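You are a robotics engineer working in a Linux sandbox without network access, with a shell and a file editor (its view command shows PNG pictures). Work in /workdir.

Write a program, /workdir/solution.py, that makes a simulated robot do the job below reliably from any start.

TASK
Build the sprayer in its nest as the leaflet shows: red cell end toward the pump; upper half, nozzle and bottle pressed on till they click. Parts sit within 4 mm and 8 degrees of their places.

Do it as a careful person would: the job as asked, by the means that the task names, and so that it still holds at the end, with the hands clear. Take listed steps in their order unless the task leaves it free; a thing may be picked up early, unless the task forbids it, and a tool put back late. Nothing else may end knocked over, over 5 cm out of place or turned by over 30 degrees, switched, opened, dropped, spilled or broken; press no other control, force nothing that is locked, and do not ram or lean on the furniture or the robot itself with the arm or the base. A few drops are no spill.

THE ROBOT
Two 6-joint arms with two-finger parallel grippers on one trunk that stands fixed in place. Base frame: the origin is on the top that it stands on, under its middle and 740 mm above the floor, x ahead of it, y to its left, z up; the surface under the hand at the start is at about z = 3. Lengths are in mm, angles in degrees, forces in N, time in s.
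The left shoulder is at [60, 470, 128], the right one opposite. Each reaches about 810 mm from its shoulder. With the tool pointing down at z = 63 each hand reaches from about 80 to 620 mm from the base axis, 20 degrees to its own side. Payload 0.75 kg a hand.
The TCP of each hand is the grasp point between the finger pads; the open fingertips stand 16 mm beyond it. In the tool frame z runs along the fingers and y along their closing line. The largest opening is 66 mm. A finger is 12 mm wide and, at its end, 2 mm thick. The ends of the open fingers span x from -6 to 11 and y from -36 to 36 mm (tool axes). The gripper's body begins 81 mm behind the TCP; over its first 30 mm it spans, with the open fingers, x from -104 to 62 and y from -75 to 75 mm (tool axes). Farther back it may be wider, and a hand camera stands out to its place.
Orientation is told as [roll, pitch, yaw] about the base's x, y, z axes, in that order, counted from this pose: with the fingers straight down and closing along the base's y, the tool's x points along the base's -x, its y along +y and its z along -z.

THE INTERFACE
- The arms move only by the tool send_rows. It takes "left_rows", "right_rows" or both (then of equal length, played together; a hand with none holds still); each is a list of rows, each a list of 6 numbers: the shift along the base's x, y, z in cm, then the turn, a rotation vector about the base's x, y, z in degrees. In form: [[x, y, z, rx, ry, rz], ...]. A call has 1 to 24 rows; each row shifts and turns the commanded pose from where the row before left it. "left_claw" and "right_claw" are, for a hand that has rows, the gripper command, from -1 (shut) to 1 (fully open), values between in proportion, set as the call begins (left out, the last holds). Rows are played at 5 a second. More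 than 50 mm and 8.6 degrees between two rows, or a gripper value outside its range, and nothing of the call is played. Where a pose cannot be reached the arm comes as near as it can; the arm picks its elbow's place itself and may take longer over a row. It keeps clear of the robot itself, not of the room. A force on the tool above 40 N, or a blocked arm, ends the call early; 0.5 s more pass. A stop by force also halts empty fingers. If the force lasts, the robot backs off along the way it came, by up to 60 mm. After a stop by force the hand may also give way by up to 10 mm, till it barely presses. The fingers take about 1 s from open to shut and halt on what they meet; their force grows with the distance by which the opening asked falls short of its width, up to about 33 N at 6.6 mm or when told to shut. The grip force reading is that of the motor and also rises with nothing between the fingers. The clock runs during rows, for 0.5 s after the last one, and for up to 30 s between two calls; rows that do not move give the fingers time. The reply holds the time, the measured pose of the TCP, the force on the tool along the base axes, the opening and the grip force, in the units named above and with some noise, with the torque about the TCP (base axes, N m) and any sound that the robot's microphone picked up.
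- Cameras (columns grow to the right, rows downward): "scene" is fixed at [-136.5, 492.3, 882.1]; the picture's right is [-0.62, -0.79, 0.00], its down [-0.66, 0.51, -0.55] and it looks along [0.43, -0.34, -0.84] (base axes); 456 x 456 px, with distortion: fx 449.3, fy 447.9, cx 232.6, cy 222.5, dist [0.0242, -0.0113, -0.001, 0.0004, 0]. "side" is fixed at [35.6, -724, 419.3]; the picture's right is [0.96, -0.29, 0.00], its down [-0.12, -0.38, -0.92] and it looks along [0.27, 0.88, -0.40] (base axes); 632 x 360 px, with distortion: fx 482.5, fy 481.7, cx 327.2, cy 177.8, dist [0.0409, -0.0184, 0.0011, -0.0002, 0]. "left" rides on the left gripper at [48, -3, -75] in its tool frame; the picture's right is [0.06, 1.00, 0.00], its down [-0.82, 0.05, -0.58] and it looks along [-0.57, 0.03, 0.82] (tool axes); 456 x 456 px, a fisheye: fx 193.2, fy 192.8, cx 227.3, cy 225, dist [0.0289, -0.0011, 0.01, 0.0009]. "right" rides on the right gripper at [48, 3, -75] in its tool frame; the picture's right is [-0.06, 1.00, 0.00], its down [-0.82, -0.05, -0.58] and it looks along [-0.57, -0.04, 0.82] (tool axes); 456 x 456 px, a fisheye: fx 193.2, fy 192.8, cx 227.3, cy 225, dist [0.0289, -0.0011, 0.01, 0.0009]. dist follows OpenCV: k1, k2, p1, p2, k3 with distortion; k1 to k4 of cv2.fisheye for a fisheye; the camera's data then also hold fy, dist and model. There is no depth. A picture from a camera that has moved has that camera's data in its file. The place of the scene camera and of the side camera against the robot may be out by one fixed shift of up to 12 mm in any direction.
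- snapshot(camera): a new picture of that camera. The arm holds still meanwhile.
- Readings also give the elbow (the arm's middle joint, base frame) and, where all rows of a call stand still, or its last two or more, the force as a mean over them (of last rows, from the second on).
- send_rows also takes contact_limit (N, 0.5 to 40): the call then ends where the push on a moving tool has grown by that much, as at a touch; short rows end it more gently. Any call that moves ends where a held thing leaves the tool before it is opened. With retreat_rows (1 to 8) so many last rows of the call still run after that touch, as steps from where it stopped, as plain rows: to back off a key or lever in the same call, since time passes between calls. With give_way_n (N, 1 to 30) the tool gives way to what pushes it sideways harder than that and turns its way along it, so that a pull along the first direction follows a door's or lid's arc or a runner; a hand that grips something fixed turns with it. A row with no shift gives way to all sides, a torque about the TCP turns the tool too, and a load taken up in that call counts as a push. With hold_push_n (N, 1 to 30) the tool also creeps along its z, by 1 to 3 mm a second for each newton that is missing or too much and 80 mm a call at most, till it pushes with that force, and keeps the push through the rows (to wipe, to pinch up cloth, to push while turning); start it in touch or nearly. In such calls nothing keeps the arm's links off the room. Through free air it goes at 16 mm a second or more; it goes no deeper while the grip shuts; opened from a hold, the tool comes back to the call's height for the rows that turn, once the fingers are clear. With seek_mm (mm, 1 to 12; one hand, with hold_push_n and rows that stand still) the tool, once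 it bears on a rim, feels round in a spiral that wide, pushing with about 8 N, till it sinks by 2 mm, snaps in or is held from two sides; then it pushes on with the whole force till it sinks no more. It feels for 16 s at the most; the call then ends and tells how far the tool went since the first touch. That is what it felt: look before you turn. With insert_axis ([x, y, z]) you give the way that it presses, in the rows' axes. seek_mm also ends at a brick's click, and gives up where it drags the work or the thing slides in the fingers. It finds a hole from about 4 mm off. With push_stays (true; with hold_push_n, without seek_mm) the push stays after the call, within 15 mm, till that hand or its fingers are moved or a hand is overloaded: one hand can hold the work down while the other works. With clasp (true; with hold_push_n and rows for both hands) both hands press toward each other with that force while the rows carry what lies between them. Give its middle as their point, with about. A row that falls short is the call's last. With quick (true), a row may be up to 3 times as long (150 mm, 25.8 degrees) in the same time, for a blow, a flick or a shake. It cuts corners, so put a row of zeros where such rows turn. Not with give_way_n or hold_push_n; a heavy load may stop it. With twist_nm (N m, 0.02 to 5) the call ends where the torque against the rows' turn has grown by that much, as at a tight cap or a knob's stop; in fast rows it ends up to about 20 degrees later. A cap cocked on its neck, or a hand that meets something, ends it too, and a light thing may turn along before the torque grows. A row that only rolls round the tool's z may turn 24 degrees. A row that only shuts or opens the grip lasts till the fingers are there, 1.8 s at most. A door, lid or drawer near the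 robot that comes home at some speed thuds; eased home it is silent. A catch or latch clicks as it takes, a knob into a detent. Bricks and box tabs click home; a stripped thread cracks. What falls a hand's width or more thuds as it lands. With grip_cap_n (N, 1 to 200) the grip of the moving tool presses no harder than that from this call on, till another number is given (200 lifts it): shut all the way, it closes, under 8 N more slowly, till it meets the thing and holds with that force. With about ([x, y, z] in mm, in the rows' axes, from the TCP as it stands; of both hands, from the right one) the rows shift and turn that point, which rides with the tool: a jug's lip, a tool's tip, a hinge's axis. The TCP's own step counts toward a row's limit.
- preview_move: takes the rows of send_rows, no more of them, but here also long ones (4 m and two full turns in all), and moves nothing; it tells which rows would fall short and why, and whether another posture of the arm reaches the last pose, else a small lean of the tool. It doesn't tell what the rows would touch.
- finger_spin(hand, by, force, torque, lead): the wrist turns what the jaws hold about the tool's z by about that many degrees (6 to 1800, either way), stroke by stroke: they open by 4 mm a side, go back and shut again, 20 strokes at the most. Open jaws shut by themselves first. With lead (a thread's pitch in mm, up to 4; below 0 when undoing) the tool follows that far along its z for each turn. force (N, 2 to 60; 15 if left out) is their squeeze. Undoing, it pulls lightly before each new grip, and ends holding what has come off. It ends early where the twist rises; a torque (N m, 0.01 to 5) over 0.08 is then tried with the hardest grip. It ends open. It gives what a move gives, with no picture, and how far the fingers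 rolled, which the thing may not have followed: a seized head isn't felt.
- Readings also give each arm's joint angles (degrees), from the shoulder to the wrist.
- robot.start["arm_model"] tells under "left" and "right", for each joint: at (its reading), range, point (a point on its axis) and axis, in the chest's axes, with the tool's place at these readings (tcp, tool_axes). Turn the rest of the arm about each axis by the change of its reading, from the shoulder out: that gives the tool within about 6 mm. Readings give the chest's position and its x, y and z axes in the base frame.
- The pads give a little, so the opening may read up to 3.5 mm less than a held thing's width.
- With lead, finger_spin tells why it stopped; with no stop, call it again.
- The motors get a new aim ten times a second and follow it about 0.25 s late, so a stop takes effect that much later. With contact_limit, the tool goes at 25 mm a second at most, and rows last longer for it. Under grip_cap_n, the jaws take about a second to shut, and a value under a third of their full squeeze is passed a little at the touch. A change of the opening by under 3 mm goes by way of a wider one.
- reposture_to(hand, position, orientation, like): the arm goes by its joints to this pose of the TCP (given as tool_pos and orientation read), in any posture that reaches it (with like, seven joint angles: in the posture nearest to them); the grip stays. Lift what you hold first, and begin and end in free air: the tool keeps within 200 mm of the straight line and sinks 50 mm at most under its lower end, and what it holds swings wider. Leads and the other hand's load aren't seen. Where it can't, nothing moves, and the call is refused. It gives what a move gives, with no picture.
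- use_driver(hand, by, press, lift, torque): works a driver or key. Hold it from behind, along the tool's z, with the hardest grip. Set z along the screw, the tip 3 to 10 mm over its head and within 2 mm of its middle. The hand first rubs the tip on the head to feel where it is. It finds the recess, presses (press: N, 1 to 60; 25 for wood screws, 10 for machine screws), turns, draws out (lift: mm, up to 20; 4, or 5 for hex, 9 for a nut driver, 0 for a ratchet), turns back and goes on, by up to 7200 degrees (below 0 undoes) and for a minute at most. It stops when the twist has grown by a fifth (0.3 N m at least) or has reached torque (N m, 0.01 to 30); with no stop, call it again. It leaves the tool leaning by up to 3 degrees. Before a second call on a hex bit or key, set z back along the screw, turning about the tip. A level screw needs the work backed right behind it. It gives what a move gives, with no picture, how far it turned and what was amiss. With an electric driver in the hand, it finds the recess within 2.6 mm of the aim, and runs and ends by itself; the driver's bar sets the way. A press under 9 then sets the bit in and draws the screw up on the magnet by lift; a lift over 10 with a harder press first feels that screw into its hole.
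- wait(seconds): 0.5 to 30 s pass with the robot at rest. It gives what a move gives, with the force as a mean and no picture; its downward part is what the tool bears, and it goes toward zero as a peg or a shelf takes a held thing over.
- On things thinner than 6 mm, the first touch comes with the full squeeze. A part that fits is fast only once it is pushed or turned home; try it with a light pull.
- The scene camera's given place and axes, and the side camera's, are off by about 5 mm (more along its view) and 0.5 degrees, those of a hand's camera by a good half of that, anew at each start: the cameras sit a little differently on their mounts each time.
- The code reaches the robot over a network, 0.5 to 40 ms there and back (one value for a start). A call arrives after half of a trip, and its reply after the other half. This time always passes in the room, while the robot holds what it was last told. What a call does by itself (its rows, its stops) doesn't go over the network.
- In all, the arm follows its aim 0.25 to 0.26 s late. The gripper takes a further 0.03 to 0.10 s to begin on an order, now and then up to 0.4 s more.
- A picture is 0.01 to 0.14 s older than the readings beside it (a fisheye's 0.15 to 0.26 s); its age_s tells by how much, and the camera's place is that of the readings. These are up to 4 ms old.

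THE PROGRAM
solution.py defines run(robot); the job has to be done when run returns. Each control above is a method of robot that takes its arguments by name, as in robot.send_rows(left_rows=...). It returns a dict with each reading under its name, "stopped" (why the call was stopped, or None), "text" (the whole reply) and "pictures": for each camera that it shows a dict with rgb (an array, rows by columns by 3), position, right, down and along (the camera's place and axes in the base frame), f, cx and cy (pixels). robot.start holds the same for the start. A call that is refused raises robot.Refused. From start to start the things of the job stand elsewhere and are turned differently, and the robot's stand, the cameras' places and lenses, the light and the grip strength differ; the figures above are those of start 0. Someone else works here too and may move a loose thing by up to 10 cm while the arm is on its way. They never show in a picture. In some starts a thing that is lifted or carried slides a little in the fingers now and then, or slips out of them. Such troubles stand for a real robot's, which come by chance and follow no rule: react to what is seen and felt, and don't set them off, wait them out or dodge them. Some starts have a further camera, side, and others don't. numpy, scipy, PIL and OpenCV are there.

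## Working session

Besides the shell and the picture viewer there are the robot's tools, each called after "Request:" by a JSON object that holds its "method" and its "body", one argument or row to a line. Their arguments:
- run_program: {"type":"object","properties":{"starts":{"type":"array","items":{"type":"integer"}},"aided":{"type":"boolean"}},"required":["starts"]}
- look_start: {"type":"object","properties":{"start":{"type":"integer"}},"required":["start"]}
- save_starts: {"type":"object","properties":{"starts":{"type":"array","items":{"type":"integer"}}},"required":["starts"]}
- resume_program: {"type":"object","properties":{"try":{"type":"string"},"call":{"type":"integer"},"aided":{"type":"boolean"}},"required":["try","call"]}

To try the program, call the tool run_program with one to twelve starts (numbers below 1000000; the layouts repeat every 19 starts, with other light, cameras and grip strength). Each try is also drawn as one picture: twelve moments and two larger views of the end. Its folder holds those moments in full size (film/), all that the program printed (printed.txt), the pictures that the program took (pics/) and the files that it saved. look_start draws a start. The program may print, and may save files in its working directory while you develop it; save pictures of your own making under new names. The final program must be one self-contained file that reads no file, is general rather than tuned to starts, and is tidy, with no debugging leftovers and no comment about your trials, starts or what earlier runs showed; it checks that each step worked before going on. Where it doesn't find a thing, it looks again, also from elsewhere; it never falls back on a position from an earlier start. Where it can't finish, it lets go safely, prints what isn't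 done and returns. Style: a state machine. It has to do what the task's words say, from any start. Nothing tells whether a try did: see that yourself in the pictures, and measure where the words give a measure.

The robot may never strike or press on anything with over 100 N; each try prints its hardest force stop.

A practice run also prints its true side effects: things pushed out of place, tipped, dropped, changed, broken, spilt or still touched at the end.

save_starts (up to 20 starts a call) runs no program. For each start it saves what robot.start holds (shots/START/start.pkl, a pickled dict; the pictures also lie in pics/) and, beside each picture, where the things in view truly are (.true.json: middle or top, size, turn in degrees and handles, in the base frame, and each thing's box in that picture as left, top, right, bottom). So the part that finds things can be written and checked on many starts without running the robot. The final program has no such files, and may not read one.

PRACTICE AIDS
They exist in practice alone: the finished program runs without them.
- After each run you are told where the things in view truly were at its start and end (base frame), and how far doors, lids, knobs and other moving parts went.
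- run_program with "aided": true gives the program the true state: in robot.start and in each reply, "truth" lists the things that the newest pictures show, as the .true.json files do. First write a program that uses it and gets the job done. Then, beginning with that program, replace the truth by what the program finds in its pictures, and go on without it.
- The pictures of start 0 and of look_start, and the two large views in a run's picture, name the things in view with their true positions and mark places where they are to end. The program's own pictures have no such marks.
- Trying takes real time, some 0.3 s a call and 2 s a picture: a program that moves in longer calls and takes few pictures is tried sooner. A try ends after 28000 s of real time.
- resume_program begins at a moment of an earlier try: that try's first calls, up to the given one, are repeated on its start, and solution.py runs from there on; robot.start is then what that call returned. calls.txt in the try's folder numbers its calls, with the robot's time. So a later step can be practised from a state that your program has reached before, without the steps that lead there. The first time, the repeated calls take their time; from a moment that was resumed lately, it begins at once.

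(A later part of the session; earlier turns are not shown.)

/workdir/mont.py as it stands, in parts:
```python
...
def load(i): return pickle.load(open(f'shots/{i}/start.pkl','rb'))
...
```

View /workdir/v.png

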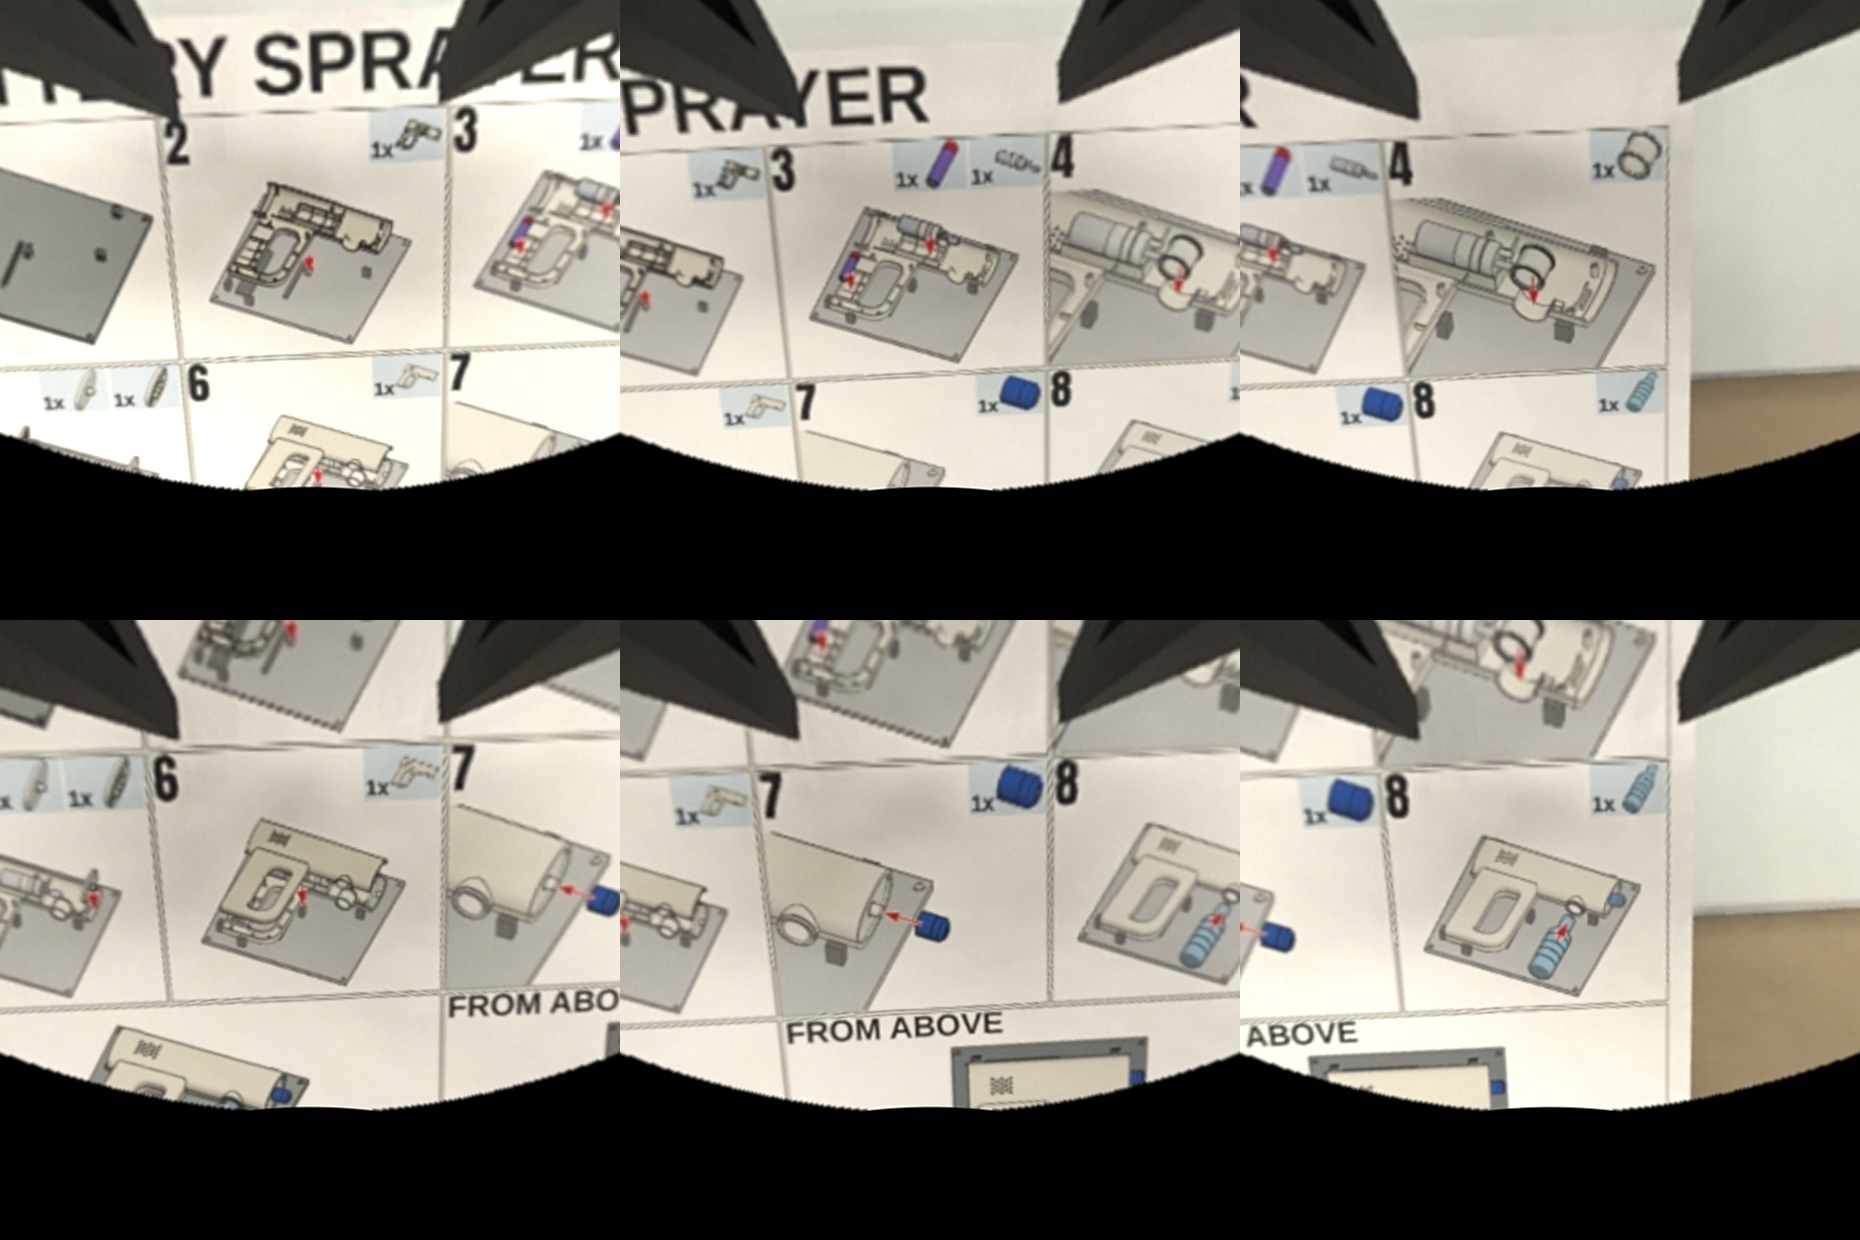

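View /workdir/v2.png

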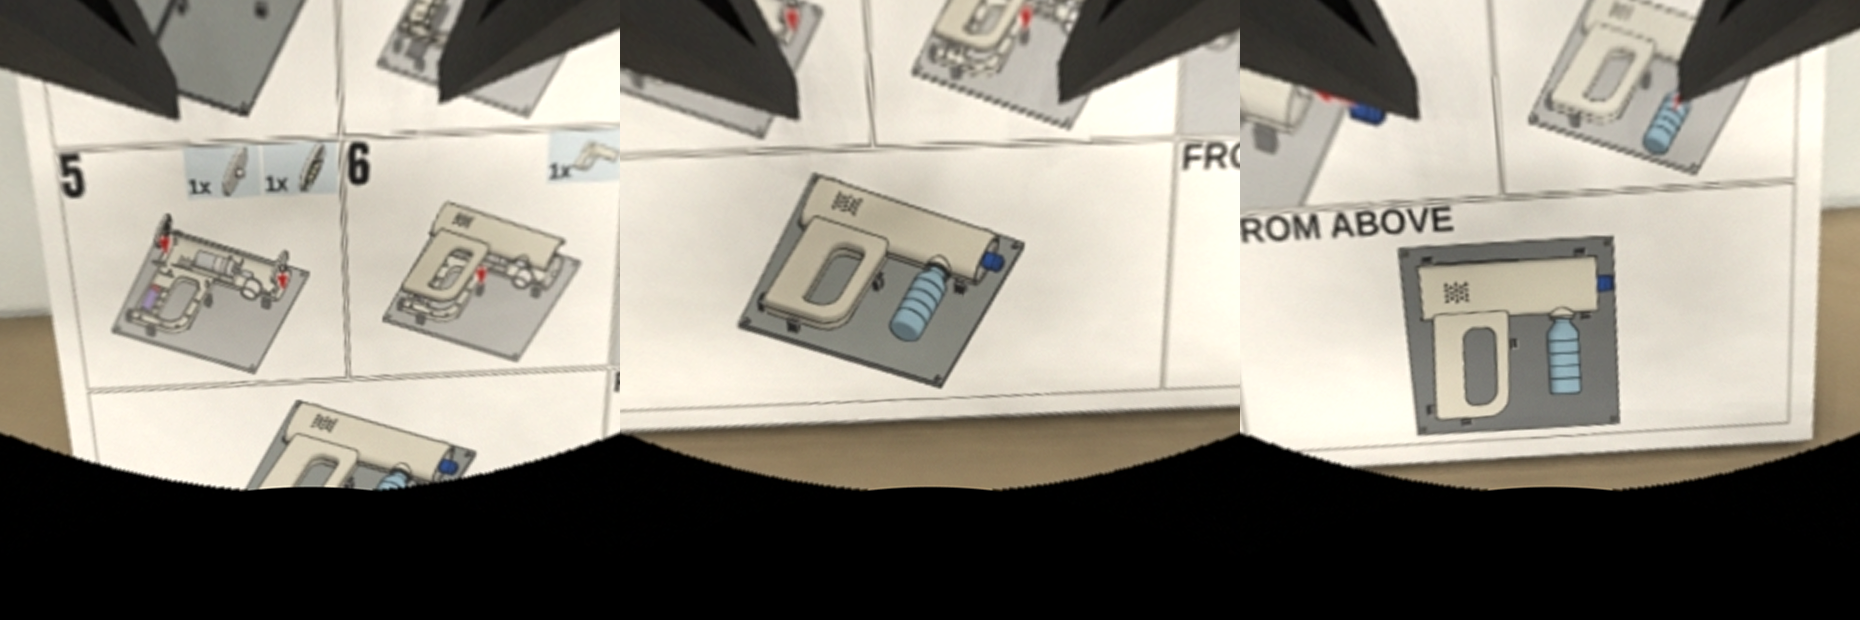

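View /workdir/runs/004_start6/film.png

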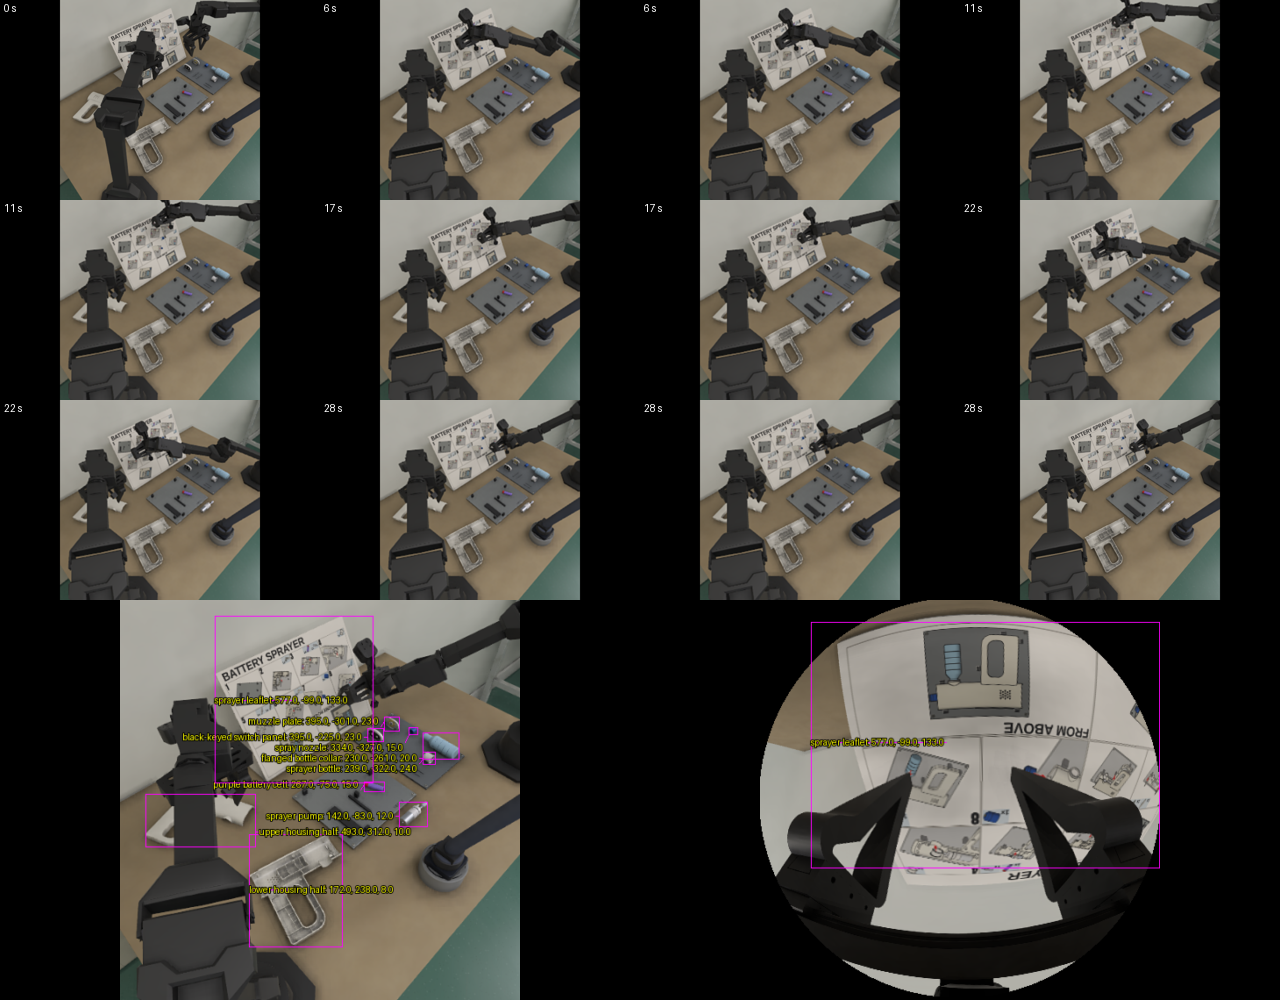

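```bash
cd /workdir; ls runs/004_start6/film; python3 -c "
import pickle,numpy as np,cv2,glob
print(cv2.__version__); import scipy; print(scipy.__version__, np.__version__)
print([cv2.imread(f).shape for f in glob.glob('runs/004_start6/film/*')])
for i in range(19):
    s=pickle.load(open(f'shots/{i}/start.pkl','rb'))
    m=s['arm_model']; p=s['pictures']
    print(i,m['left']['point'][1],m['right']['point'][1],s['chest position'],s['left_tool_pos'],s['right_tool_pos'],[(c,p[c]['f'],p[c]['cx'],p[c]['cy']) for c in ('left','right')], list(p))
"; which gcc g++ cc clang; python3 -c "import numba" ; python3 -c "import matplotlib"
```

```text
00_0s.png
01_6s.png
02_6s.png
03_11s.png
04_11s.png
05_17s.png
06_17s.png
07_22s.png
08_22s.png
09_28s.png
10_28s.png
11_28s.png
4.12.0
1.16.1 2.3.5
[(400, 640, 3), (400, 640, 3), (400, 640, 3), (400, 640, 3), (400, 640, 3), (400, 640, 3), (400, 640, 3), (400, 640, 3), (400, 640, 3), (400, 640, 3), (400, 640, 3), (400, 640, 3)]
0 [60.0, 470.0, 0.0] [60.0, -470.0, 0.0] [-0.1, 0.1, 127.8] [347.1, 231.5, 217.7] [338.6, -97.1, 216.5] [('left', 193.2, 227.3, 225.0), ('right', 193.2, 227.3, 225.0)] ['scene', 'right', 'left', 'side']
1 [60.0, 470.0, 0.0] [60.0, -470.0, 0.0] [0.0, 0.1, 127.9] [347.8, 57.0, 215.6] [271.0, -227.3, 332.7] [('left', 193.2, 227.3, 225.0), ('right', 193.2, 227.3, 225.0)] ['scene', 'right', 'left', 'side']
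2 [60.0, 470.0, 0.0] [60.0, -470.0, 0.0] [0.1, -0.1, 128.0] [302.3, 183.1, 244.5] [339.7, -92.0, 215.9] [('left', 193.2, 227.3, 225.0), ('right', 193.2, 227.3, 225.0)] ['scene', 'right', 'left', 'side']
3 [60.0, 470.0, 0.0] [60.0, -470.0, 0.0] [0.1, 0.0, 128.0] [347.4, 58.1, 215.9] [339.1, -299.8, 218.3] [('left', 193.2, 227.3, 225.0), ('right', 193.2, 227.3, 225.0)] ['scene', 'right', 'left', 'side']
4 [60.0, 470.0, 0.0] [60.0, -470.0, 0.0] [-0.1, -0.1, 128.1] [322.5, 142.0, 216.6] [301.5, -184.0, 261.8] [('left', 193.2, 227.3, 225.0), ('right', 193.2, 227.3, 225.0)] ['scene', 'right', 'left', 'side']
5 [60.0, 470.0, 0.0] [60.0, -470.0, 0.0] [0.1, 0.0, 128.1] [341.1, 89.3, 216.3] [312.1, -165.3, 278.3] [('left', 193.2, 227.3, 225.0), ('right', 193.2, 227.3, 225.0)] ['scene', 'right', 'left', 'side']
6 [60.0, 470.0, 0.0] [60.0, -470.0, 0.0] [0.2, 0.1, 128.0] [325.5, 134.6, 216.4] [314.0, -159.7, 217.3] [('left', 193.2, 227.3, 225.0), ('right', 193.2, 227.3, 225.0)] ['scene', 'right', 'left', 'side']
7 [60.0, 470.0, 0.0] [60.0, -470.0, 0.0] [-0.0, 0.0, 127.8] [316.4, 156.1, 286.4] [328.8, -126.8, 216.7] [('left', 193.2, 227.3, 225.0), ('right', 193.2, 227.3, 225.0)] ['scene', 'right', 'left', 'side']
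8 [60.0, 470.0, 0.0] [60.0, -470.0, 0.0] [-0.1, -0.0, 128.1] [319.4, 149.4, 216.7] [317.8, -153.4, 271.4] [('left', 193.2, 227.3, 225.0), ('right', 193.2, 227.3, 225.0)] ['scene', 'right', 'left', 'side']
9 [60.0, 470.0, 0.0] [60.0, -470.0, 0.0] [0.1, 0.2, 128.1] [401.7, 336.4, 243.3] [288.2, -21.4, 260.4] [('left', 193.2, 227.3, 225.0), ('right', 193.2, 227.3, 225.0)] ['scene', 'right', 'left', 'side']
10 [60.0, 470.0, 0.0] [60.0, -470.0, 0.0] [-0.1, -0.0, 128.1] [327.7, 129.2, 216.8] [307.0, -174.4, 241.1] [('left', 193.2, 227.3, 225.0), ('right', 193.2, 227.3, 225.0)] ['scene', 'right', 'left', 'side']
11 [60.0, 470.0, 0.0] [60.0, -470.0, 0.0] [-0.1, 0.1, 128.1] [321.7, 144.9, 275.4] [321.4, -145.1, 217.1] [('left', 193.2, 227.3, 225.0), ('right', 193.2, 227.3, 225.0)] ['scene', 'right', 'left', 'side']
12 [60.0, 470.0, 0.0] [60.0, -470.0, 0.0] [0.2, -0.2, 127.9] [325.3, 135.8, 217.1] [315.8, -157.2, 217.7] [('left', 193.2, 227.3, 225.0), ('right', 193.2, 227.3, 225.0)] ['scene', 'right', 'left', 'side']
13 [60.0, 470.0, 0.0] [60.0, -470.0, 0.0] [0.1, 0.0, 128.1] [318.4, 151.7, 251.1] [269.2, -103.1, 216.6] [('left', 193.2, 227.3, 225.0), ('right', 193.2, 227.3, 225.0)] ['scene', 'right', 'left', 'side']
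14 [60.0, 470.0, 0.0] [60.0, -470.0, 0.0] [-0.2, 0.0, 127.8] [327.2, 130.4, 216.6] [304.6, -178.6, 290.8] [('left', 193.2, 227.3, 225.0), ('right', 193.2, 227.3, 225.0)] ['scene', 'right', 'left', 'side']
15 [60.0, 470.0, 0.0] [60.0, -470.0, 0.0] [-0.1, -0.3, 127.9] [326.5, 133.3, 238.3] [301.7, -183.5, 270.2] [('left', 193.2, 227.3, 225.0), ('right', 193.2, 227.3, 225.0)] ['scene', 'right', 'left', 'side']
16 [60.0, 470.0, 0.0] [60.0, -470.0, 0.0] [-0.0, -0.1, 127.9] [325.3, 135.5, 217.0] [341.7, -88.2, 242.9] [('left', 193.2, 227.3, 225.0), ('right', 193.2, 227.3, 225.0)] ['scene', 'right', 'left', 'side']
17 [60.0, 470.0, 0.0] [60.0, -470.0, 0.0] [0.1, 0.1, 128.0] [321.9, 145.5, 268.8] [338.5, -98.6, 216.3] [('left', 193.2, 227.3, 225.0), ('right', 193.2, 227.3, 225.0)] ['scene', 'right', 'left', 'side']
18 [60.0, 470.0, 0.0] [60.0, -470.0, 0.0] [-0.0, -0.1, 128.0] [338.1, 97.4, 216.3] [344.3, -236.4, 250.0] [('left', 193.2, 227.3, 225.0), ('right', 193.2, 227.3, 225.0)] ['scene', 'right', 'left', 'side']which: no gcc in (/usr/local/sbin:/usr/local/bin:/usr/sbin:/usr/bin:/sbin:/bin)
which: no g++ in (/usr/local/sbin:/usr/local/bin:/usr/sbin:/usr/bin:/sbin:/bin)
which: no cc in (/usr/local/sbin:/usr/local/bin:/usr/sbin:/usr/bin:/sbin:/bin)
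which: no clang in (/usr/local/sbin:/usr/local/bin:/usr/sbin:/usr/bin:/sbin:/bin)
Traceback (most recent call last):
  File "<string>", line 1, in <module>
    import numba
ModuleNotFoundError: No module named 'numba'
Traceback (most recent call last):
  File "<string>", line 1, in <module>
    import matplotlib
ModuleNotFoundError: No module named 'matplotlib'
```

```bash
cd /workdir; cat > dev/kin.py <<'E'
import math, pickle, os, time
import numpy as np, cv2
from scipy.spatial.transform import Rotation as Rot
R0 = np.diag([-1.0, 1.0, -1.0])
def rpy(r, p, y):
    return Rot.from_euler('xyz', [r, p, y], degrees=True).as_matrix() @ R0
def rotv(v):
    return cv2.Rodrigues(np.radians(np.asarray(v, float)))[0]
def vrot(R):
    return np.degrees(Rot.from_matrix(R).as_rotvec())
USED = [0, 1, 3, 4, 5, 6]
class Kin:
    def __init__(s, start, hand):
        m = start['arm_model'][hand]
        s.q0 = np.array(m['at'])[USED]
        s.base = np.array([0, 0, 128.0])
        s.pt = np.array(m['point'])[USED] + s.base
        s.ax = np.array(m['axis'])[USED]; s.ax /= np.linalg.norm(s.ax, axis=1)[:, None]
        s.tcp = np.array(m['tcp']) + s.base
        u, _, v = np.linalg.svd(np.array(m['tool_axes']).T); s.Rt = u @ v
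        s.lim = np.array(m['range'])[USED]
    def chain(s, q):
        R = np.eye(3); t = np.zeros(3); P = []; A = []
        for i in range(6):
            P.append(R @ s.pt[i] + t); A.append(R @ s.ax[i])
            Ri = rotv(s.ax[i] * (q[i] - s.q0[i]))
            t = t + R @ (s.pt[i] - Ri @ s.pt[i]); R = R @ Ri
        return R @ s.tcp + t, R @ s.Rt, np.array(P), np.array(A)
    def fk(s, q):
        return s.chain(q)[:2]
    def ik(s, p, R, q):
        q = np.array(q, float)
        for i in range(40):
            p1, R1, P, A = s.chain(q)
            e = np.r_[p - p1, np.radians(vrot(R @ R1.T)) * 200]
            if np.abs(e).max() < 1e-3: break
            J = np.c_[np.cross(A, p1 - P), A * 200].T
            d = np.degrees(np.linalg.solve(J.T @ J + 1.0 * np.eye(6), J.T @ e))
            q += d * min(1, 20 / np.abs(d).max())
        return q
class Log:
    def __init__(s, robot):
        s._r = robot; s.start = robot.start; s.Refused = robot.Refused; s.log = [('start', {}, s._strip(robot.start))]; s.n = 0
    def _strip(s, r):
        r = dict(r); r['pictures'] = {c: dict(p) for c, p in r.get('pictures', {}).items()}; return r
    def __getattr__(s, name):
        def f(**kw):
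            r = getattr(s._r, name)(**kw); s.log.append((name, kw, s._strip(r))); return r
        return f
    def save(s):
        pickle.dump(s.log, open('log.pkl', 'wb'))
E
cat > exp1.py <<'E'
def run(robot):
    robot = Log(robot)
    out = []
    K = {h: Kin(robot.start, h) for h in ('left', 'right')}
    qc = {h: K[h].q0.copy() for h in K}
    def go(qs, n=1, still=0, tag=''):
        kw = {}
        for h in K:
            rows = []
            for i in range(n):
                p0, R0_ = K[h].fk(qc[h] + (qs[h] - qc[h]) * i / n); p1, R1 = K[h].fk(qc[h] + (qs[h] - qc[h]) * (i + 1) / n)
                rows.append(list((p1 - p0) / 10) + list(vrot(R1 @ R0_.T)))
            kw[h + '_rows'] = rows + [[0.0] * 6] * still
        r = robot.send_rows(**kw)
        for h in K:
            qc[h] = qs[h].copy()
            qj = np.array(r[h + '_joint angles'])[USED]
            qm = K[h].ik(np.array(r[h + '_tool_pos']), rpy(*r[h + '_orientation']), qj)
            out.append((tag, h, r['clock'], qc[h].copy(), qj, qm, r[h + '_wrist_force'], r[h + '_wrist_torque']))
        return r
    print(robot.preview_move(right_rows=[[1, 0, 0, 0, 0, 0]])['text'])
    print(robot.preview_move(right_rows=[[100, 0, 0, 0, 0, 0]])['text'])
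    home = {'left': K['left'].ik(np.array([280., 220, 200]), R0, qc['left']), 'right': K['right'].ik(np.array([280., -220, 200]), R0, qc['right'])}
    go(home, 8, tag='home')
    for i in range(3): go(home, 1, 9, tag='rest')
    for j in range(6):
        for d in [1, 2, 3, 4, 6, 8, 7, 6, 5, 4, 3, 2, 0, -2, -4, -6, -8, -7, -6, -5, -4, -3, -2, 0]:
            e = np.zeros(6); e[j] = d * (0.5 if j < 3 else 1)
            go({h: home[h] + e for h in K}, 1, 1, tag=f'j{j}')
    pickle.dump(out, open('arm.pkl', 'wb')); robot.save()
E
cat dev/kin.py exp1.py > solution.py
```

```text
(no output)
```

Request:
{"method": "run_program", "body": {
  "starts": [1]
}}

```text
start 1: the program ran to its end; ended at 144 s after 150 calls; force stops 0; side effects: none; picture: runs/005_start1/film.png
truly, at the start (base frame, mm): lower housing half middle [142.0, 186.0, 8.0], turned -64.0 degrees; sprayer pump middle [96.0, -175.0, 12.0], turned 114.0 degrees; purple battery cell middle [303.0, -473.0, 7.0], turned -128.0 degrees; flanged bottle collar middle [230.0, -261.0, 20.0], turned -90.0 degrees; black-keyed switch panel middle [395.0, -224.0, 23.0], turned 0.0 degrees; muzzle plate middle [395.0, -301.0, 23.0], turned 0.0 degrees; upper housing half middle [470.0, 399.0, 10.0], turned 76.0 degrees; spray nozzle middle [334.0, -327.0, 15.0], turned 0.0 degrees; sprayer bottle middle [239.0, -322.0, 24.0], turned -90.0 degrees; sprayer leaflet middle [560.0, -90.0, 133.0], turned -92.0 degrees
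truly, at the end (base frame, mm): lower housing half middle [142.0, 186.0, 8.0], turned -64.0 degrees; sprayer pump middle [96.0, -175.0, 12.0], turned 114.0 degrees; purple battery cell middle [303.0, -473.0, 7.0], turned -128.0 degrees; flanged bottle collar middle [230.0, -261.0, 20.0], turned -90.0 degrees; black-keyed switch panel middle [395.0, -224.0, 23.0], turned 0.0 degrees; muzzle plate middle [395.0, -301.0, 23.0], turned 0.0 degrees; upper housing half middle [470.0, 399.0, 10.0], turned 76.0 degrees; spray nozzle middle [334.0, -327.0, 15.0], turned 0.0 degrees; sprayer bottle middle [239.0, -322.0, 24.0], turned -90.0 degrees; sprayer leaflet middle [560.0, -90.0, 133.0], turned -92.0 degrees
every row is in reach
right hand would fall short: row 1 (row 1: joint 5 at its end (1 is at the shoulder); short by 839.0 mm and 0.0 degrees; no clear posture reaches the last pose from here)
```

```bash
cd /workdir; python3 -c "
import pickle,numpy as np
np.set_printoptions(precision=2,suppress=True,linewidth=200)
o=pickle.load(open('runs/005_start1/arm.pkl','rb'))
for t,h,c,qc,qj,qm,F,T in o[:8]: print(t,h,c,qc,qj-qc,qm-qj,F,T)
for H in ('right','left'):
  for j in range(6):
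    L=[x for x in o if x[0]==f'j{j}' and x[1]==H]
    h0=o[0 if H=='left' else 1][3]
    if H=='right': print(H,j,'cmd ',' '.join('%5.1f'%(x[3][j]-h0[j]) for x in L))
    print(H,j,'meas',' '.join('%5.2f'%(x[5][j]-h0[j]) for x in L))
    print('   others end',L[-1][5]-h0, 'F range',np.min([x[6] for x in L],0),np.max([x[6] for x in L],0))
"
```

```text
home left 2.2 [ 48.64  -4.7  100.84   0.04  83.89  48.59] [ 0.26  0.2  -0.94  0.16  0.81  0.41] [-0.05 -0.04 -0.05 -0.02  0.   -0.02] [3.7, -4.7, 1.9] [0.09, 0.1, -0.02]
home right 2.2 [ 48.63  -4.7  100.85   0.04  83.86  48.58] [ 0.27  0.4  -0.05 -0.14  0.34  0.02] [ 0.02 -0.03  0.09 -0.03 -0.09 -0.01] [4.9, 5.1, 1.9] [-0.09, 0.16, -0.01]
rest left 4.7 [ 48.64  -4.7  100.84   0.04  83.89  48.59] [ 0.16  0.   -0.64  0.06  0.61  0.31] [ 0.03  0.01 -0.03  0.08  0.03  0.06] [4.3, -5.3, 2.4] [0.11, 0.11, 0.02]
rest right 4.7 [ 48.63  -4.7  100.85   0.04  83.86  48.58] [ 0.27  0.3   0.15 -0.14  0.14  0.02] [ 0.01  0.04  0.   -0.03  0.03 -0.02] [3.5, 4.1, 1.1] [-0.07, 0.17, 0.0]
rest left 7.2 [ 48.64  -4.7  100.84   0.04  83.89  48.59] [ 0.16 -0.1  -0.54  0.06  0.61  0.31] [ 0.02  0.07 -0.09  0.08  0.03  0.05] [3.2, -4.9, 2.1] [0.1, 0.1, -0.01]
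rest right 7.2 [ 48.63  -4.7  100.85   0.04  83.86  48.58] [ 0.27  0.3   0.15 -0.14  0.14  0.02] [ 0.03 -0.    0.05 -0.03  0.03 -0.  ] [2.8, 3.4, 1.0] [-0.03, 0.1, 0.0]
rest left 9.8 [ 48.64  -4.7  100.84   0.04  83.89  48.59] [ 0.16 -0.1  -0.54  0.06  0.61  0.31] [ 0.01  0.03 -0.04  0.08  0.02  0.05] [2.5, -3.8, 1.2] [0.05, 0.11, 0.02]
rest right 9.8 [ 48.63  -4.7  100.85   0.04  83.86  48.58] [ 0.37  0.2   0.25 -0.24  0.14  0.02] [-0.02  0.03  0.02 -0.01 -0.05  0.05] [2.8, 3.1, 1.2] [-0.01, 0.13, 0.03]
right 0 cmd    0.5   1.0   1.5   2.0   3.0   4.0   3.5   3.0   2.5   2.0   1.5   1.0   0.0  -1.0  -2.0  -3.0  -4.0  -3.5  -3.0  -2.5  -2.0  -1.5  -1.0   0.0
right 0 meas  0.69  0.88  1.61  1.87  3.15  3.98  3.83  3.27  2.48  2.34  1.88  1.02  0.20 -0.79 -1.81 -2.95 -3.91 -3.64 -3.19 -2.70 -2.07 -1.63 -0.94  0.06
   others end [ 0.06 -0.06  0.41 -0.05  0.    0.16] F range [-1.6 -1.3 -1.9] [4.4 4.6 2.1]
right 1 cmd    0.5   1.0   1.5   2.0   3.0   4.0   3.5   3.0   2.5   2.0   1.5   1.0   0.0  -1.0  -2.0  -3.0  -4.0  -3.5  -3.0  -2.5  -2.0  -1.5  -1.0   0.0
right 1 meas -0.10  0.49  0.88  1.41  2.28  3.09  3.09  3.07  2.99  2.46  1.73  1.45  0.34 -0.61 -1.69 -2.67 -3.65 -3.65 -3.66 -3.12 -2.69 -2.23 -1.81 -0.82
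   others end [-0.32 -0.82  0.47  0.18 -0.16 -0.44] F range [-2.6 -2.9 -2.6] [3.3 3.5 2.2]
right 2 cmd    0.5   1.0   1.5   2.0   3.0   4.0   3.5   3.0   2.5   2.0   1.5   1.0   0.0  -1.0  -2.0  -3.0  -4.0  -3.5  -3.0  -2.5  -2.0  -1.5  -1.0   0.0
right 2 meas  0.95  1.20  1.96  2.31  3.31  4.25  4.24  3.83  3.49  3.22  2.78  2.29  0.90 -0.09 -1.23 -1.94 -3.18 -3.10 -2.85 -1.99 -1.49 -1.40 -0.85  0.12
   others end [-0.01 -0.43  0.12 -0.03 -0.11 -0.21] F range [-3.3 -4.2 -2.5] [1.5 2.3 3.4]
right 3 cmd    1.0   2.0   3.0   4.0   6.0   8.0   7.0   6.0   5.0   4.0   3.0   2.0   0.0  -2.0  -4.0  -6.0  -8.0  -7.0  -6.0  -5.0  -4.0  -3.0  -2.0   0.0
right 3 meas  0.83  1.62  2.69  3.76  5.61  7.54  7.19  6.12  5.12  4.19  3.20  2.13  0.13 -1.79 -3.93 -5.84 -7.84 -6.98 -6.13 -5.34 -4.28 -3.21 -2.36 -0.22
   others end [ 0.07 -0.39  0.48 -0.22 -0.14 -0.01] F range [-2.5 -2.4 -1.5] [1.4 2.2 2.4]
right 4 cmd    1.0   2.0   3.0   4.0   6.0   8.0   7.0   6.0   5.0   4.0   3.0   2.0   0.0  -2.0  -4.0  -6.0  -8.0  -7.0  -6.0  -5.0  -4.0  -3.0  -2.0   0.0
right 4 meas  0.47  1.67  2.91  3.58  5.99  7.84  7.40  6.47  5.32  4.25  3.20  2.14  0.40 -1.67 -3.71 -5.93 -7.76 -7.32 -6.17 -5.27 -4.08 -3.26 -2.02 -0.21
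   others end [ 0.03 -0.22  0.22 -0.08 -0.21 -0.06] F range [-2.8 -2.7 -2.6] [1.6 1.5 2.3]
right 5 cmd    1.0   2.0   3.0   4.0   6.0   8.0   7.0   6.0   5.0   4.0   3.0   2.0   0.0  -2.0  -4.0  -6.0  -8.0  -7.0  -6.0  -5.0  -4.0  -3.0  -2.0   0.0
right 5 meas  0.84  1.74  2.75  4.05  5.97  8.17  7.37  6.56  5.47  4.36  3.30  2.50  0.30 -1.49 -3.39 -5.87 -7.64 -7.26 -6.26 -5.36 -3.96 -3.01 -2.11 -0.10
   others end [ 0.   -0.35  0.54  0.07 -0.27 -0.1 ] F range [-1.1  0.  -0.5] [2.5 3.  2. ]
left 0 meas  0.18  0.78  1.35  1.77  2.75  3.78  3.67  3.18  2.60  2.07  1.58  1.03  0.03 -0.91 -1.96 -2.87 -3.93 -3.75 -3.24 -2.74 -2.20 -1.64 -1.26 -0.16
   others end [-0.16 -0.33 -0.4   0.07  0.65  0.13] F range [-0.1 -3.7 -2.3] [4.  1.3 1.8]
left 1 meas -0.38 -0.07  0.26  0.97  1.87  2.83  2.83  2.80  2.51  2.06  1.66  1.44  0.21 -0.65 -2.07 -2.78 -3.82 -3.81 -3.81 -3.42 -2.85 -2.35 -1.83 -1.05
   others end [-0.08 -1.05 -0.32  0.08  0.38  0.01] F range [-2.5 -5.2 -3.6] [3.8 2.1 3.3]
left 2 meas -0.15  0.10  0.76  1.53  2.43  3.36  3.41  3.02  2.98  2.53  1.76  1.25  0.37 -0.48 -1.36 -2.71 -4.26 -3.95 -3.87 -3.27 -2.88 -2.21 -1.81 -0.94
   others end [ 0.02 -0.48 -0.94  0.01  0.5   0.21] F range [-4.6 -3.6 -3.6] [2.9 4.4 3.4]
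left 3 meas  0.94  1.74  2.80  4.09  6.01  7.86  7.36  6.16  5.23  4.31  3.31  2.46  0.46 -1.94 -3.72 -5.71 -7.63 -6.92 -5.92 -5.00 -4.08 -2.94 -2.09 -0.09
   others end [-0.   -0.58 -0.25 -0.09  0.49 -0.09] F range [-0.4 -4.3 -0.5] [3.  0.7 3. ]
left 4 meas  1.36  2.23  3.31  4.44  6.45  8.36  7.81  6.91  5.76  4.97  4.04  2.81  1.06 -1.08 -2.95 -5.13 -7.27 -6.81 -5.50 -4.95 -3.79 -2.88 -1.45  0.47
   others end [-0.07 -0.59 -0.33  0.26  0.47 -0.19] F range [-2.2 -2.5 -2.7] [2.2 2.  1.4]
left 5 meas  0.51  1.50  2.81  3.71  5.47  7.48  6.96  5.96  4.91  3.89  2.88  1.98 -0.26 -1.86 -4.04 -6.07 -8.08 -7.18 -6.37 -5.47 -4.26 -3.36 -2.55 -0.49
   others end [-0.17 -0.61 -0.2   0.26  0.37 -0.49] F range [ 0.1 -2.3 -0.3] [1.6 0.2 1.5]
```

```bash
cd /workdir; cat > dev/arm0.py <<'E'
class Arm:
    def __init__(s, robot, hand):
        s.robot, s.hand = robot, hand
        s.K = Kin(robot.start, hand)
        s.read(robot.start)
        s.cp, s.cR = s.p.copy(), s.R.copy()
    def read(s, r):
        s.r = r
        s.p = np.array(r[s.hand + '_tool_pos'], float)
        s.R = rpy(*r[s.hand + '_orientation'])
        s.q = np.array(r[s.hand + '_joint angles'])[USED]
    def rows(s, p, R, step=40, turn=8):
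        d = np.asarray(p, float) - s.cp; w = vrot(R @ s.cR.T)
        n = max(1, int(math.ceil(max(np.linalg.norm(d) / step, np.linalg.norm(w) / turn))))
        return [list(d / n / 10) + list(w / n)] * n
    def go(s, p, R=None, claw=None, step=40, turn=8, still=0, **kw):
        R = s.cR if R is None else R
        rows = s.rows(p, R, step, turn) + [[0.0] * 6] * still
        while rows:
            a = {s.hand + '_rows': rows[:24]}
            if claw is not None: a[s.hand + '_claw'] = claw
            r = s.robot.send_rows(**a, **kw)
            rows = rows[24:]
        s.cp, s.cR = np.array(p, float), R
        s.read(r)
        if r['stopped']: print('STOP', r['stopped'])
        return r
    def snap(s):
        return s.robot.snapshot(camera=s.hand)['pictures'][s.hand]
def toolR(yaw, tilt=0, roll=0):
    return rotv([0, 0, yaw]) @ rotv([0, -tilt, 0]) @ rotv([roll, 0, 0]) @ R0
def view_pose(target, yaw, tilt, dist, ang=8, roll=0):
    R = toolR(yaw, tilt, roll)
    d = R @ np.array([-math.sin(math.radians(ang)), 0, math.cos(math.radians(ang))])
    cam = np.asarray(target, float) - dist * d
    return cam - R @ np.array([48, 0, -75.0]), R
E
cat > exp1.py <<'E'
def run(robot):
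    robot = Log(robot)
    a = Arm(robot, 'right'); l = Arm(robot, 'left')
    def shot(arm, t, yaw, tilt, dist, zmin=65):
        p, R = view_pose(t, yaw, tilt, dist)
        while p[2] < zmin:
            dist += 3; p, R = view_pose(t, yaw, tilt, dist)
        arm.go(p, R, still=2); arm.snap()
        print(len(robot.log) - 1, arm.hand, t, yaw, tilt, dist, (arm.p - p).round(1), vrot(arm.R @ R.T).round(1))
    l.go([250, 330, 200], R0)
    for t in ([270, 0, 8], [270, -130, 8], [290, -260, 8]):
        for yaw in (0, 45, 90, 0, -45):
            shot(a, t, yaw, 0, 240)
    for t in ([220, 50, 8], [320, 50, 8], [320, -60, 8], [220, -60, 8], [270, 0, 8]):
        for yaw, tilt in ((0, 0), (0, 25), (80, 15), (80, -15)):
            shot(a, t, yaw, tilt, 130, 55)
    for t in ([385, -224, 20], [385, -301, 20], [334, -327, 15], [239, -322, 24], [230, -261, 20]):
        for yaw, tilt in ((0, 0), (0, 30), (80, 10), (80, 45), (0, -10), (-90, 10), (-90, 45)):
            shot(a, t, yaw, tilt, 100, 66)
        a.go(a.cp + [0, 0, 40], R0)
    for t in ([303, -473, 7],):
        for yaw, tilt in ((0, 0), (0, 30), (-90, 10)):
            shot(a, t, yaw, tilt, 100, 40)
    a.go([250, -300, 120], R0)
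    for t in ([96, -175, 12],):
        for yaw, tilt in ((114, 0), (114, 30), (24, 0), (24, -20)):
            shot(a, t, yaw, tilt, 100, 50)
    a.go([250, -300, 200], R0)
    for t in ([142, 186, 20], [200, 150, 20], [170, 250, 20], [100, 220, 20]):
        for yaw, tilt in ((0, 0), (-90, 0), (-90, 25), (-160, 10)):
            shot(l, t, yaw, tilt, 200 if t[0] == 142 else 110, 55)
        l.go(l.cp + [0, 0, 20], toolR(-80))
    l.go([300, 300, 150], R0)
    for t in ([470, 399, 20],):
        for yaw, tilt in ((0, 0), (0, 30), (-90, 0), (-90, 35), (0,0), (90, 0), (90, 35)):
            shot(l, t, yaw, tilt, 180, 55)
    robot.save()
E
cat dev/kin.py dev/arm0.py exp1.py > solution.py
```

```text
(no output)
```

Request:
{"method": "run_program", "body": {
  "starts": [1]
}}

```text
start 1: the program ran to its end; ended at 282 s after 213 calls; force stops 0; side effects: none; picture: runs/006_start1/film.png
truly, at the start (base frame, mm): lower housing half middle [142.0, 186.0, 8.0], turned -64.0 degrees; sprayer pump middle [96.0, -175.0, 12.0], turned 114.0 degrees; purple battery cell middle [303.0, -473.0, 7.0], turned -128.0 degrees; flanged bottle collar middle [230.0, -261.0, 20.0], turned -90.0 degrees; black-keyed switch panel middle [395.0, -224.0, 23.0], turned 0.0 degrees; muzzle plate middle [395.0, -301.0, 23.0], turned 0.0 degrees; upper housing half middle [470.0, 399.0, 10.0], turned 76.0 degrees; spray nozzle middle [334.0, -327.0, 15.0], turned 0.0 degrees; sprayer bottle middle [239.0, -322.0, 24.0], turned -90.0 degrees; sprayer leaflet middle [560.0, -90.0, 133.0], turned -92.0 degrees
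truly, at the end (base frame, mm): lower housing half middle [142.0, 186.0, 8.0], turned -64.0 degrees; sprayer pump middle [96.0, -175.0, 12.0], turned 114.0 degrees; purple battery cell middle [303.0, -473.0, 7.0], turned -128.0 degrees; flanged bottle collar middle [230.0, -261.0, 20.0], turned -90.0 degrees; black-keyed switch panel middle [395.0, -224.0, 23.0], turned 0.0 degrees; muzzle plate middle [395.0, -301.0, 23.0], turned 0.0 degrees; upper housing half middle [470.0, 399.0, 10.0], turned 76.0 degrees; spray nozzle middle [334.0, -327.0, 15.0], turned 0.0 degrees; sprayer bottle middle [236.0, -322.0, 24.0], turned -90.0 degrees; sprayer leaflet middle [570.0, -94.0, 133.0], turned -89.0 degrees
truly, parts that move: door lever turns from 0 (shut) to 40 (open) degrees: -0 at the start, -0 to -0 on the way, -0 at the end
0 30 112 [  0.8 -21.2   5.4] [-18.4   6.3 -53.8]
137 right [230, -261, 20] 80 10 118 [  1.7 -23.9   5. ] [-12.8 -32.9 -44.7]
139 right [230, -261, 20] 80 45 109 [  1.7 -22.6   8. ] [ -7.   -1.7 -56.4]
141 right [230, -261, 20] 0 -10 130 [  0.1 -23.5   7.2] [-48.2   6.  -29.4]
143 right [230, -261, 20] -90 10 118 [  3.4 -21.9   6.9] [  5.2  35.1 -44. ]
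145 right [230, -261, 20] -90 45 109 [  1.8 -29.8   6.5] [ 12.7   7.2 -55.8]
148 right [303, -473, 7] 0 0 112 [ -0.5 -26.4   7.5] [-44.7  13.8 -34.4]
150 right [303, -473, 7] 0 30 100 [  2.3 -27.5   6. ] [-21.8  14.2 -52.1]
152 right [303, -473, 7] -90 10 106 [  0.1 -26.3   7.9] [ 13.2  38.2 -41.3]
155 right [96, -175, 12] 114 0 115 [  3.2 -28.3   9.3] [  5.6 -46.  -34.8]
157 right [96, -175, 12] 114 30 103 [  4.1 -29.7   5.6] [ -4.2 -25.3 -52. ]
159 right [96, -175, 12] 24 0 115 [  4.7 -30.8   7.4] [-46.4  -6.2 -33.9]
161 right [96, -175, 12] 24 -20 130 [  4.6 -30.6   7.2] [-54.7  -9.8 -17.1]
164 left [142, 186, 20] 0 0 200 [-3.1  5.6  5.6] [-0.1 -0.3 -0.1]
166 left [142, 186, 20] -90 0 200 [-0.6  4.9  4.3] [0.2 1.3 0.4]
168 left [142, 186, 20] -90 25 200 [-0.8  0.1  6. ] [ 0.2  1.1 -0.6]
170 left [142, 186, 20] -160 10 200 [-1.6  3.7  4.1] [ 1.7  1.4 -0.1]
173 left [200, 150, 20] 0 0 113 [-3.4  3.6  4.2] [ 0.2 -0.2 -0.4]
175 left [200, 150, 20] -90 0 113 [-1.6  4.9  4.7] [-0.   1.4  0.1]
177 left [200, 150, 20] -90 25 110 [-2.2  0.2  2.4] [ 0.4  1.6 -1. ]
179 left [200, 150, 20] -160 10 110 [-0.1  4.3  5.4] [1.3 1.2 0.2]
182 left [170, 250, 20] 0 0 113 [-1.4  0.   5.8] [-0.1 -0.4 -0.5]
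184 left [170, 250, 20] -90 0 113 [-0.4  4.2  5.2] [-0.1  1.4  0.3]
186 left [170, 250, 20] -90 25 110 [-1.5 -0.6  5.9] [ 0.   1.4 -1. ]
188 left [170, 250, 20] -160 10 110 [-1.6  3.7  6.2] [1.4 1.6 0.2]
191 left [100, 220, 20] 0 0 113 [-1.5  4.4  5.8] [ 0.3 -0.6  0. ]
193 left [100, 220, 20] -90 0 113 [0.8 3.5 4.9] [0.1 1.2 0. ]
195 left [100, 220, 20] -90 25 110 [ 0.3 -0.2  5.5] [ 0.   1.2 -0.7]
197 left [100, 220, 20] -160 10 110 [0.3 3.6 5.8] [ 1.4  1.4 -0. ]
201 left [470, 399, 20] 0 0 180 [-3.6  0.   0.9] [-0.8 -0.1 -0.2]
203 left [470, 399, 20] 0 30 180 [ 1.6  1.1 -0.3] [-0.3  0.5 -0.3]
205 left [470, 399, 20] -90 0 180 [-3.4  0.   4.1] [-0.8  2.   0.1]
207 left [470, 399, 20] -90 35 180 [ 1.4 -2.   6.4] [-0.6  0.7 -0.6]
209 left [470, 399, 20] 0 0 180 [-3.   0.   3.4] [-0.8 -0.2 -0.2]
211 left [470, 399, 20] 90 0 180 [ 0.2 -2.9 -1.9] [ 1.3  0.6 -0.6]
213 left [470, 399, 20] 90 35 180 [-2.2 -1.1  2.9] [ 1.3  0.5 -0.8]
```

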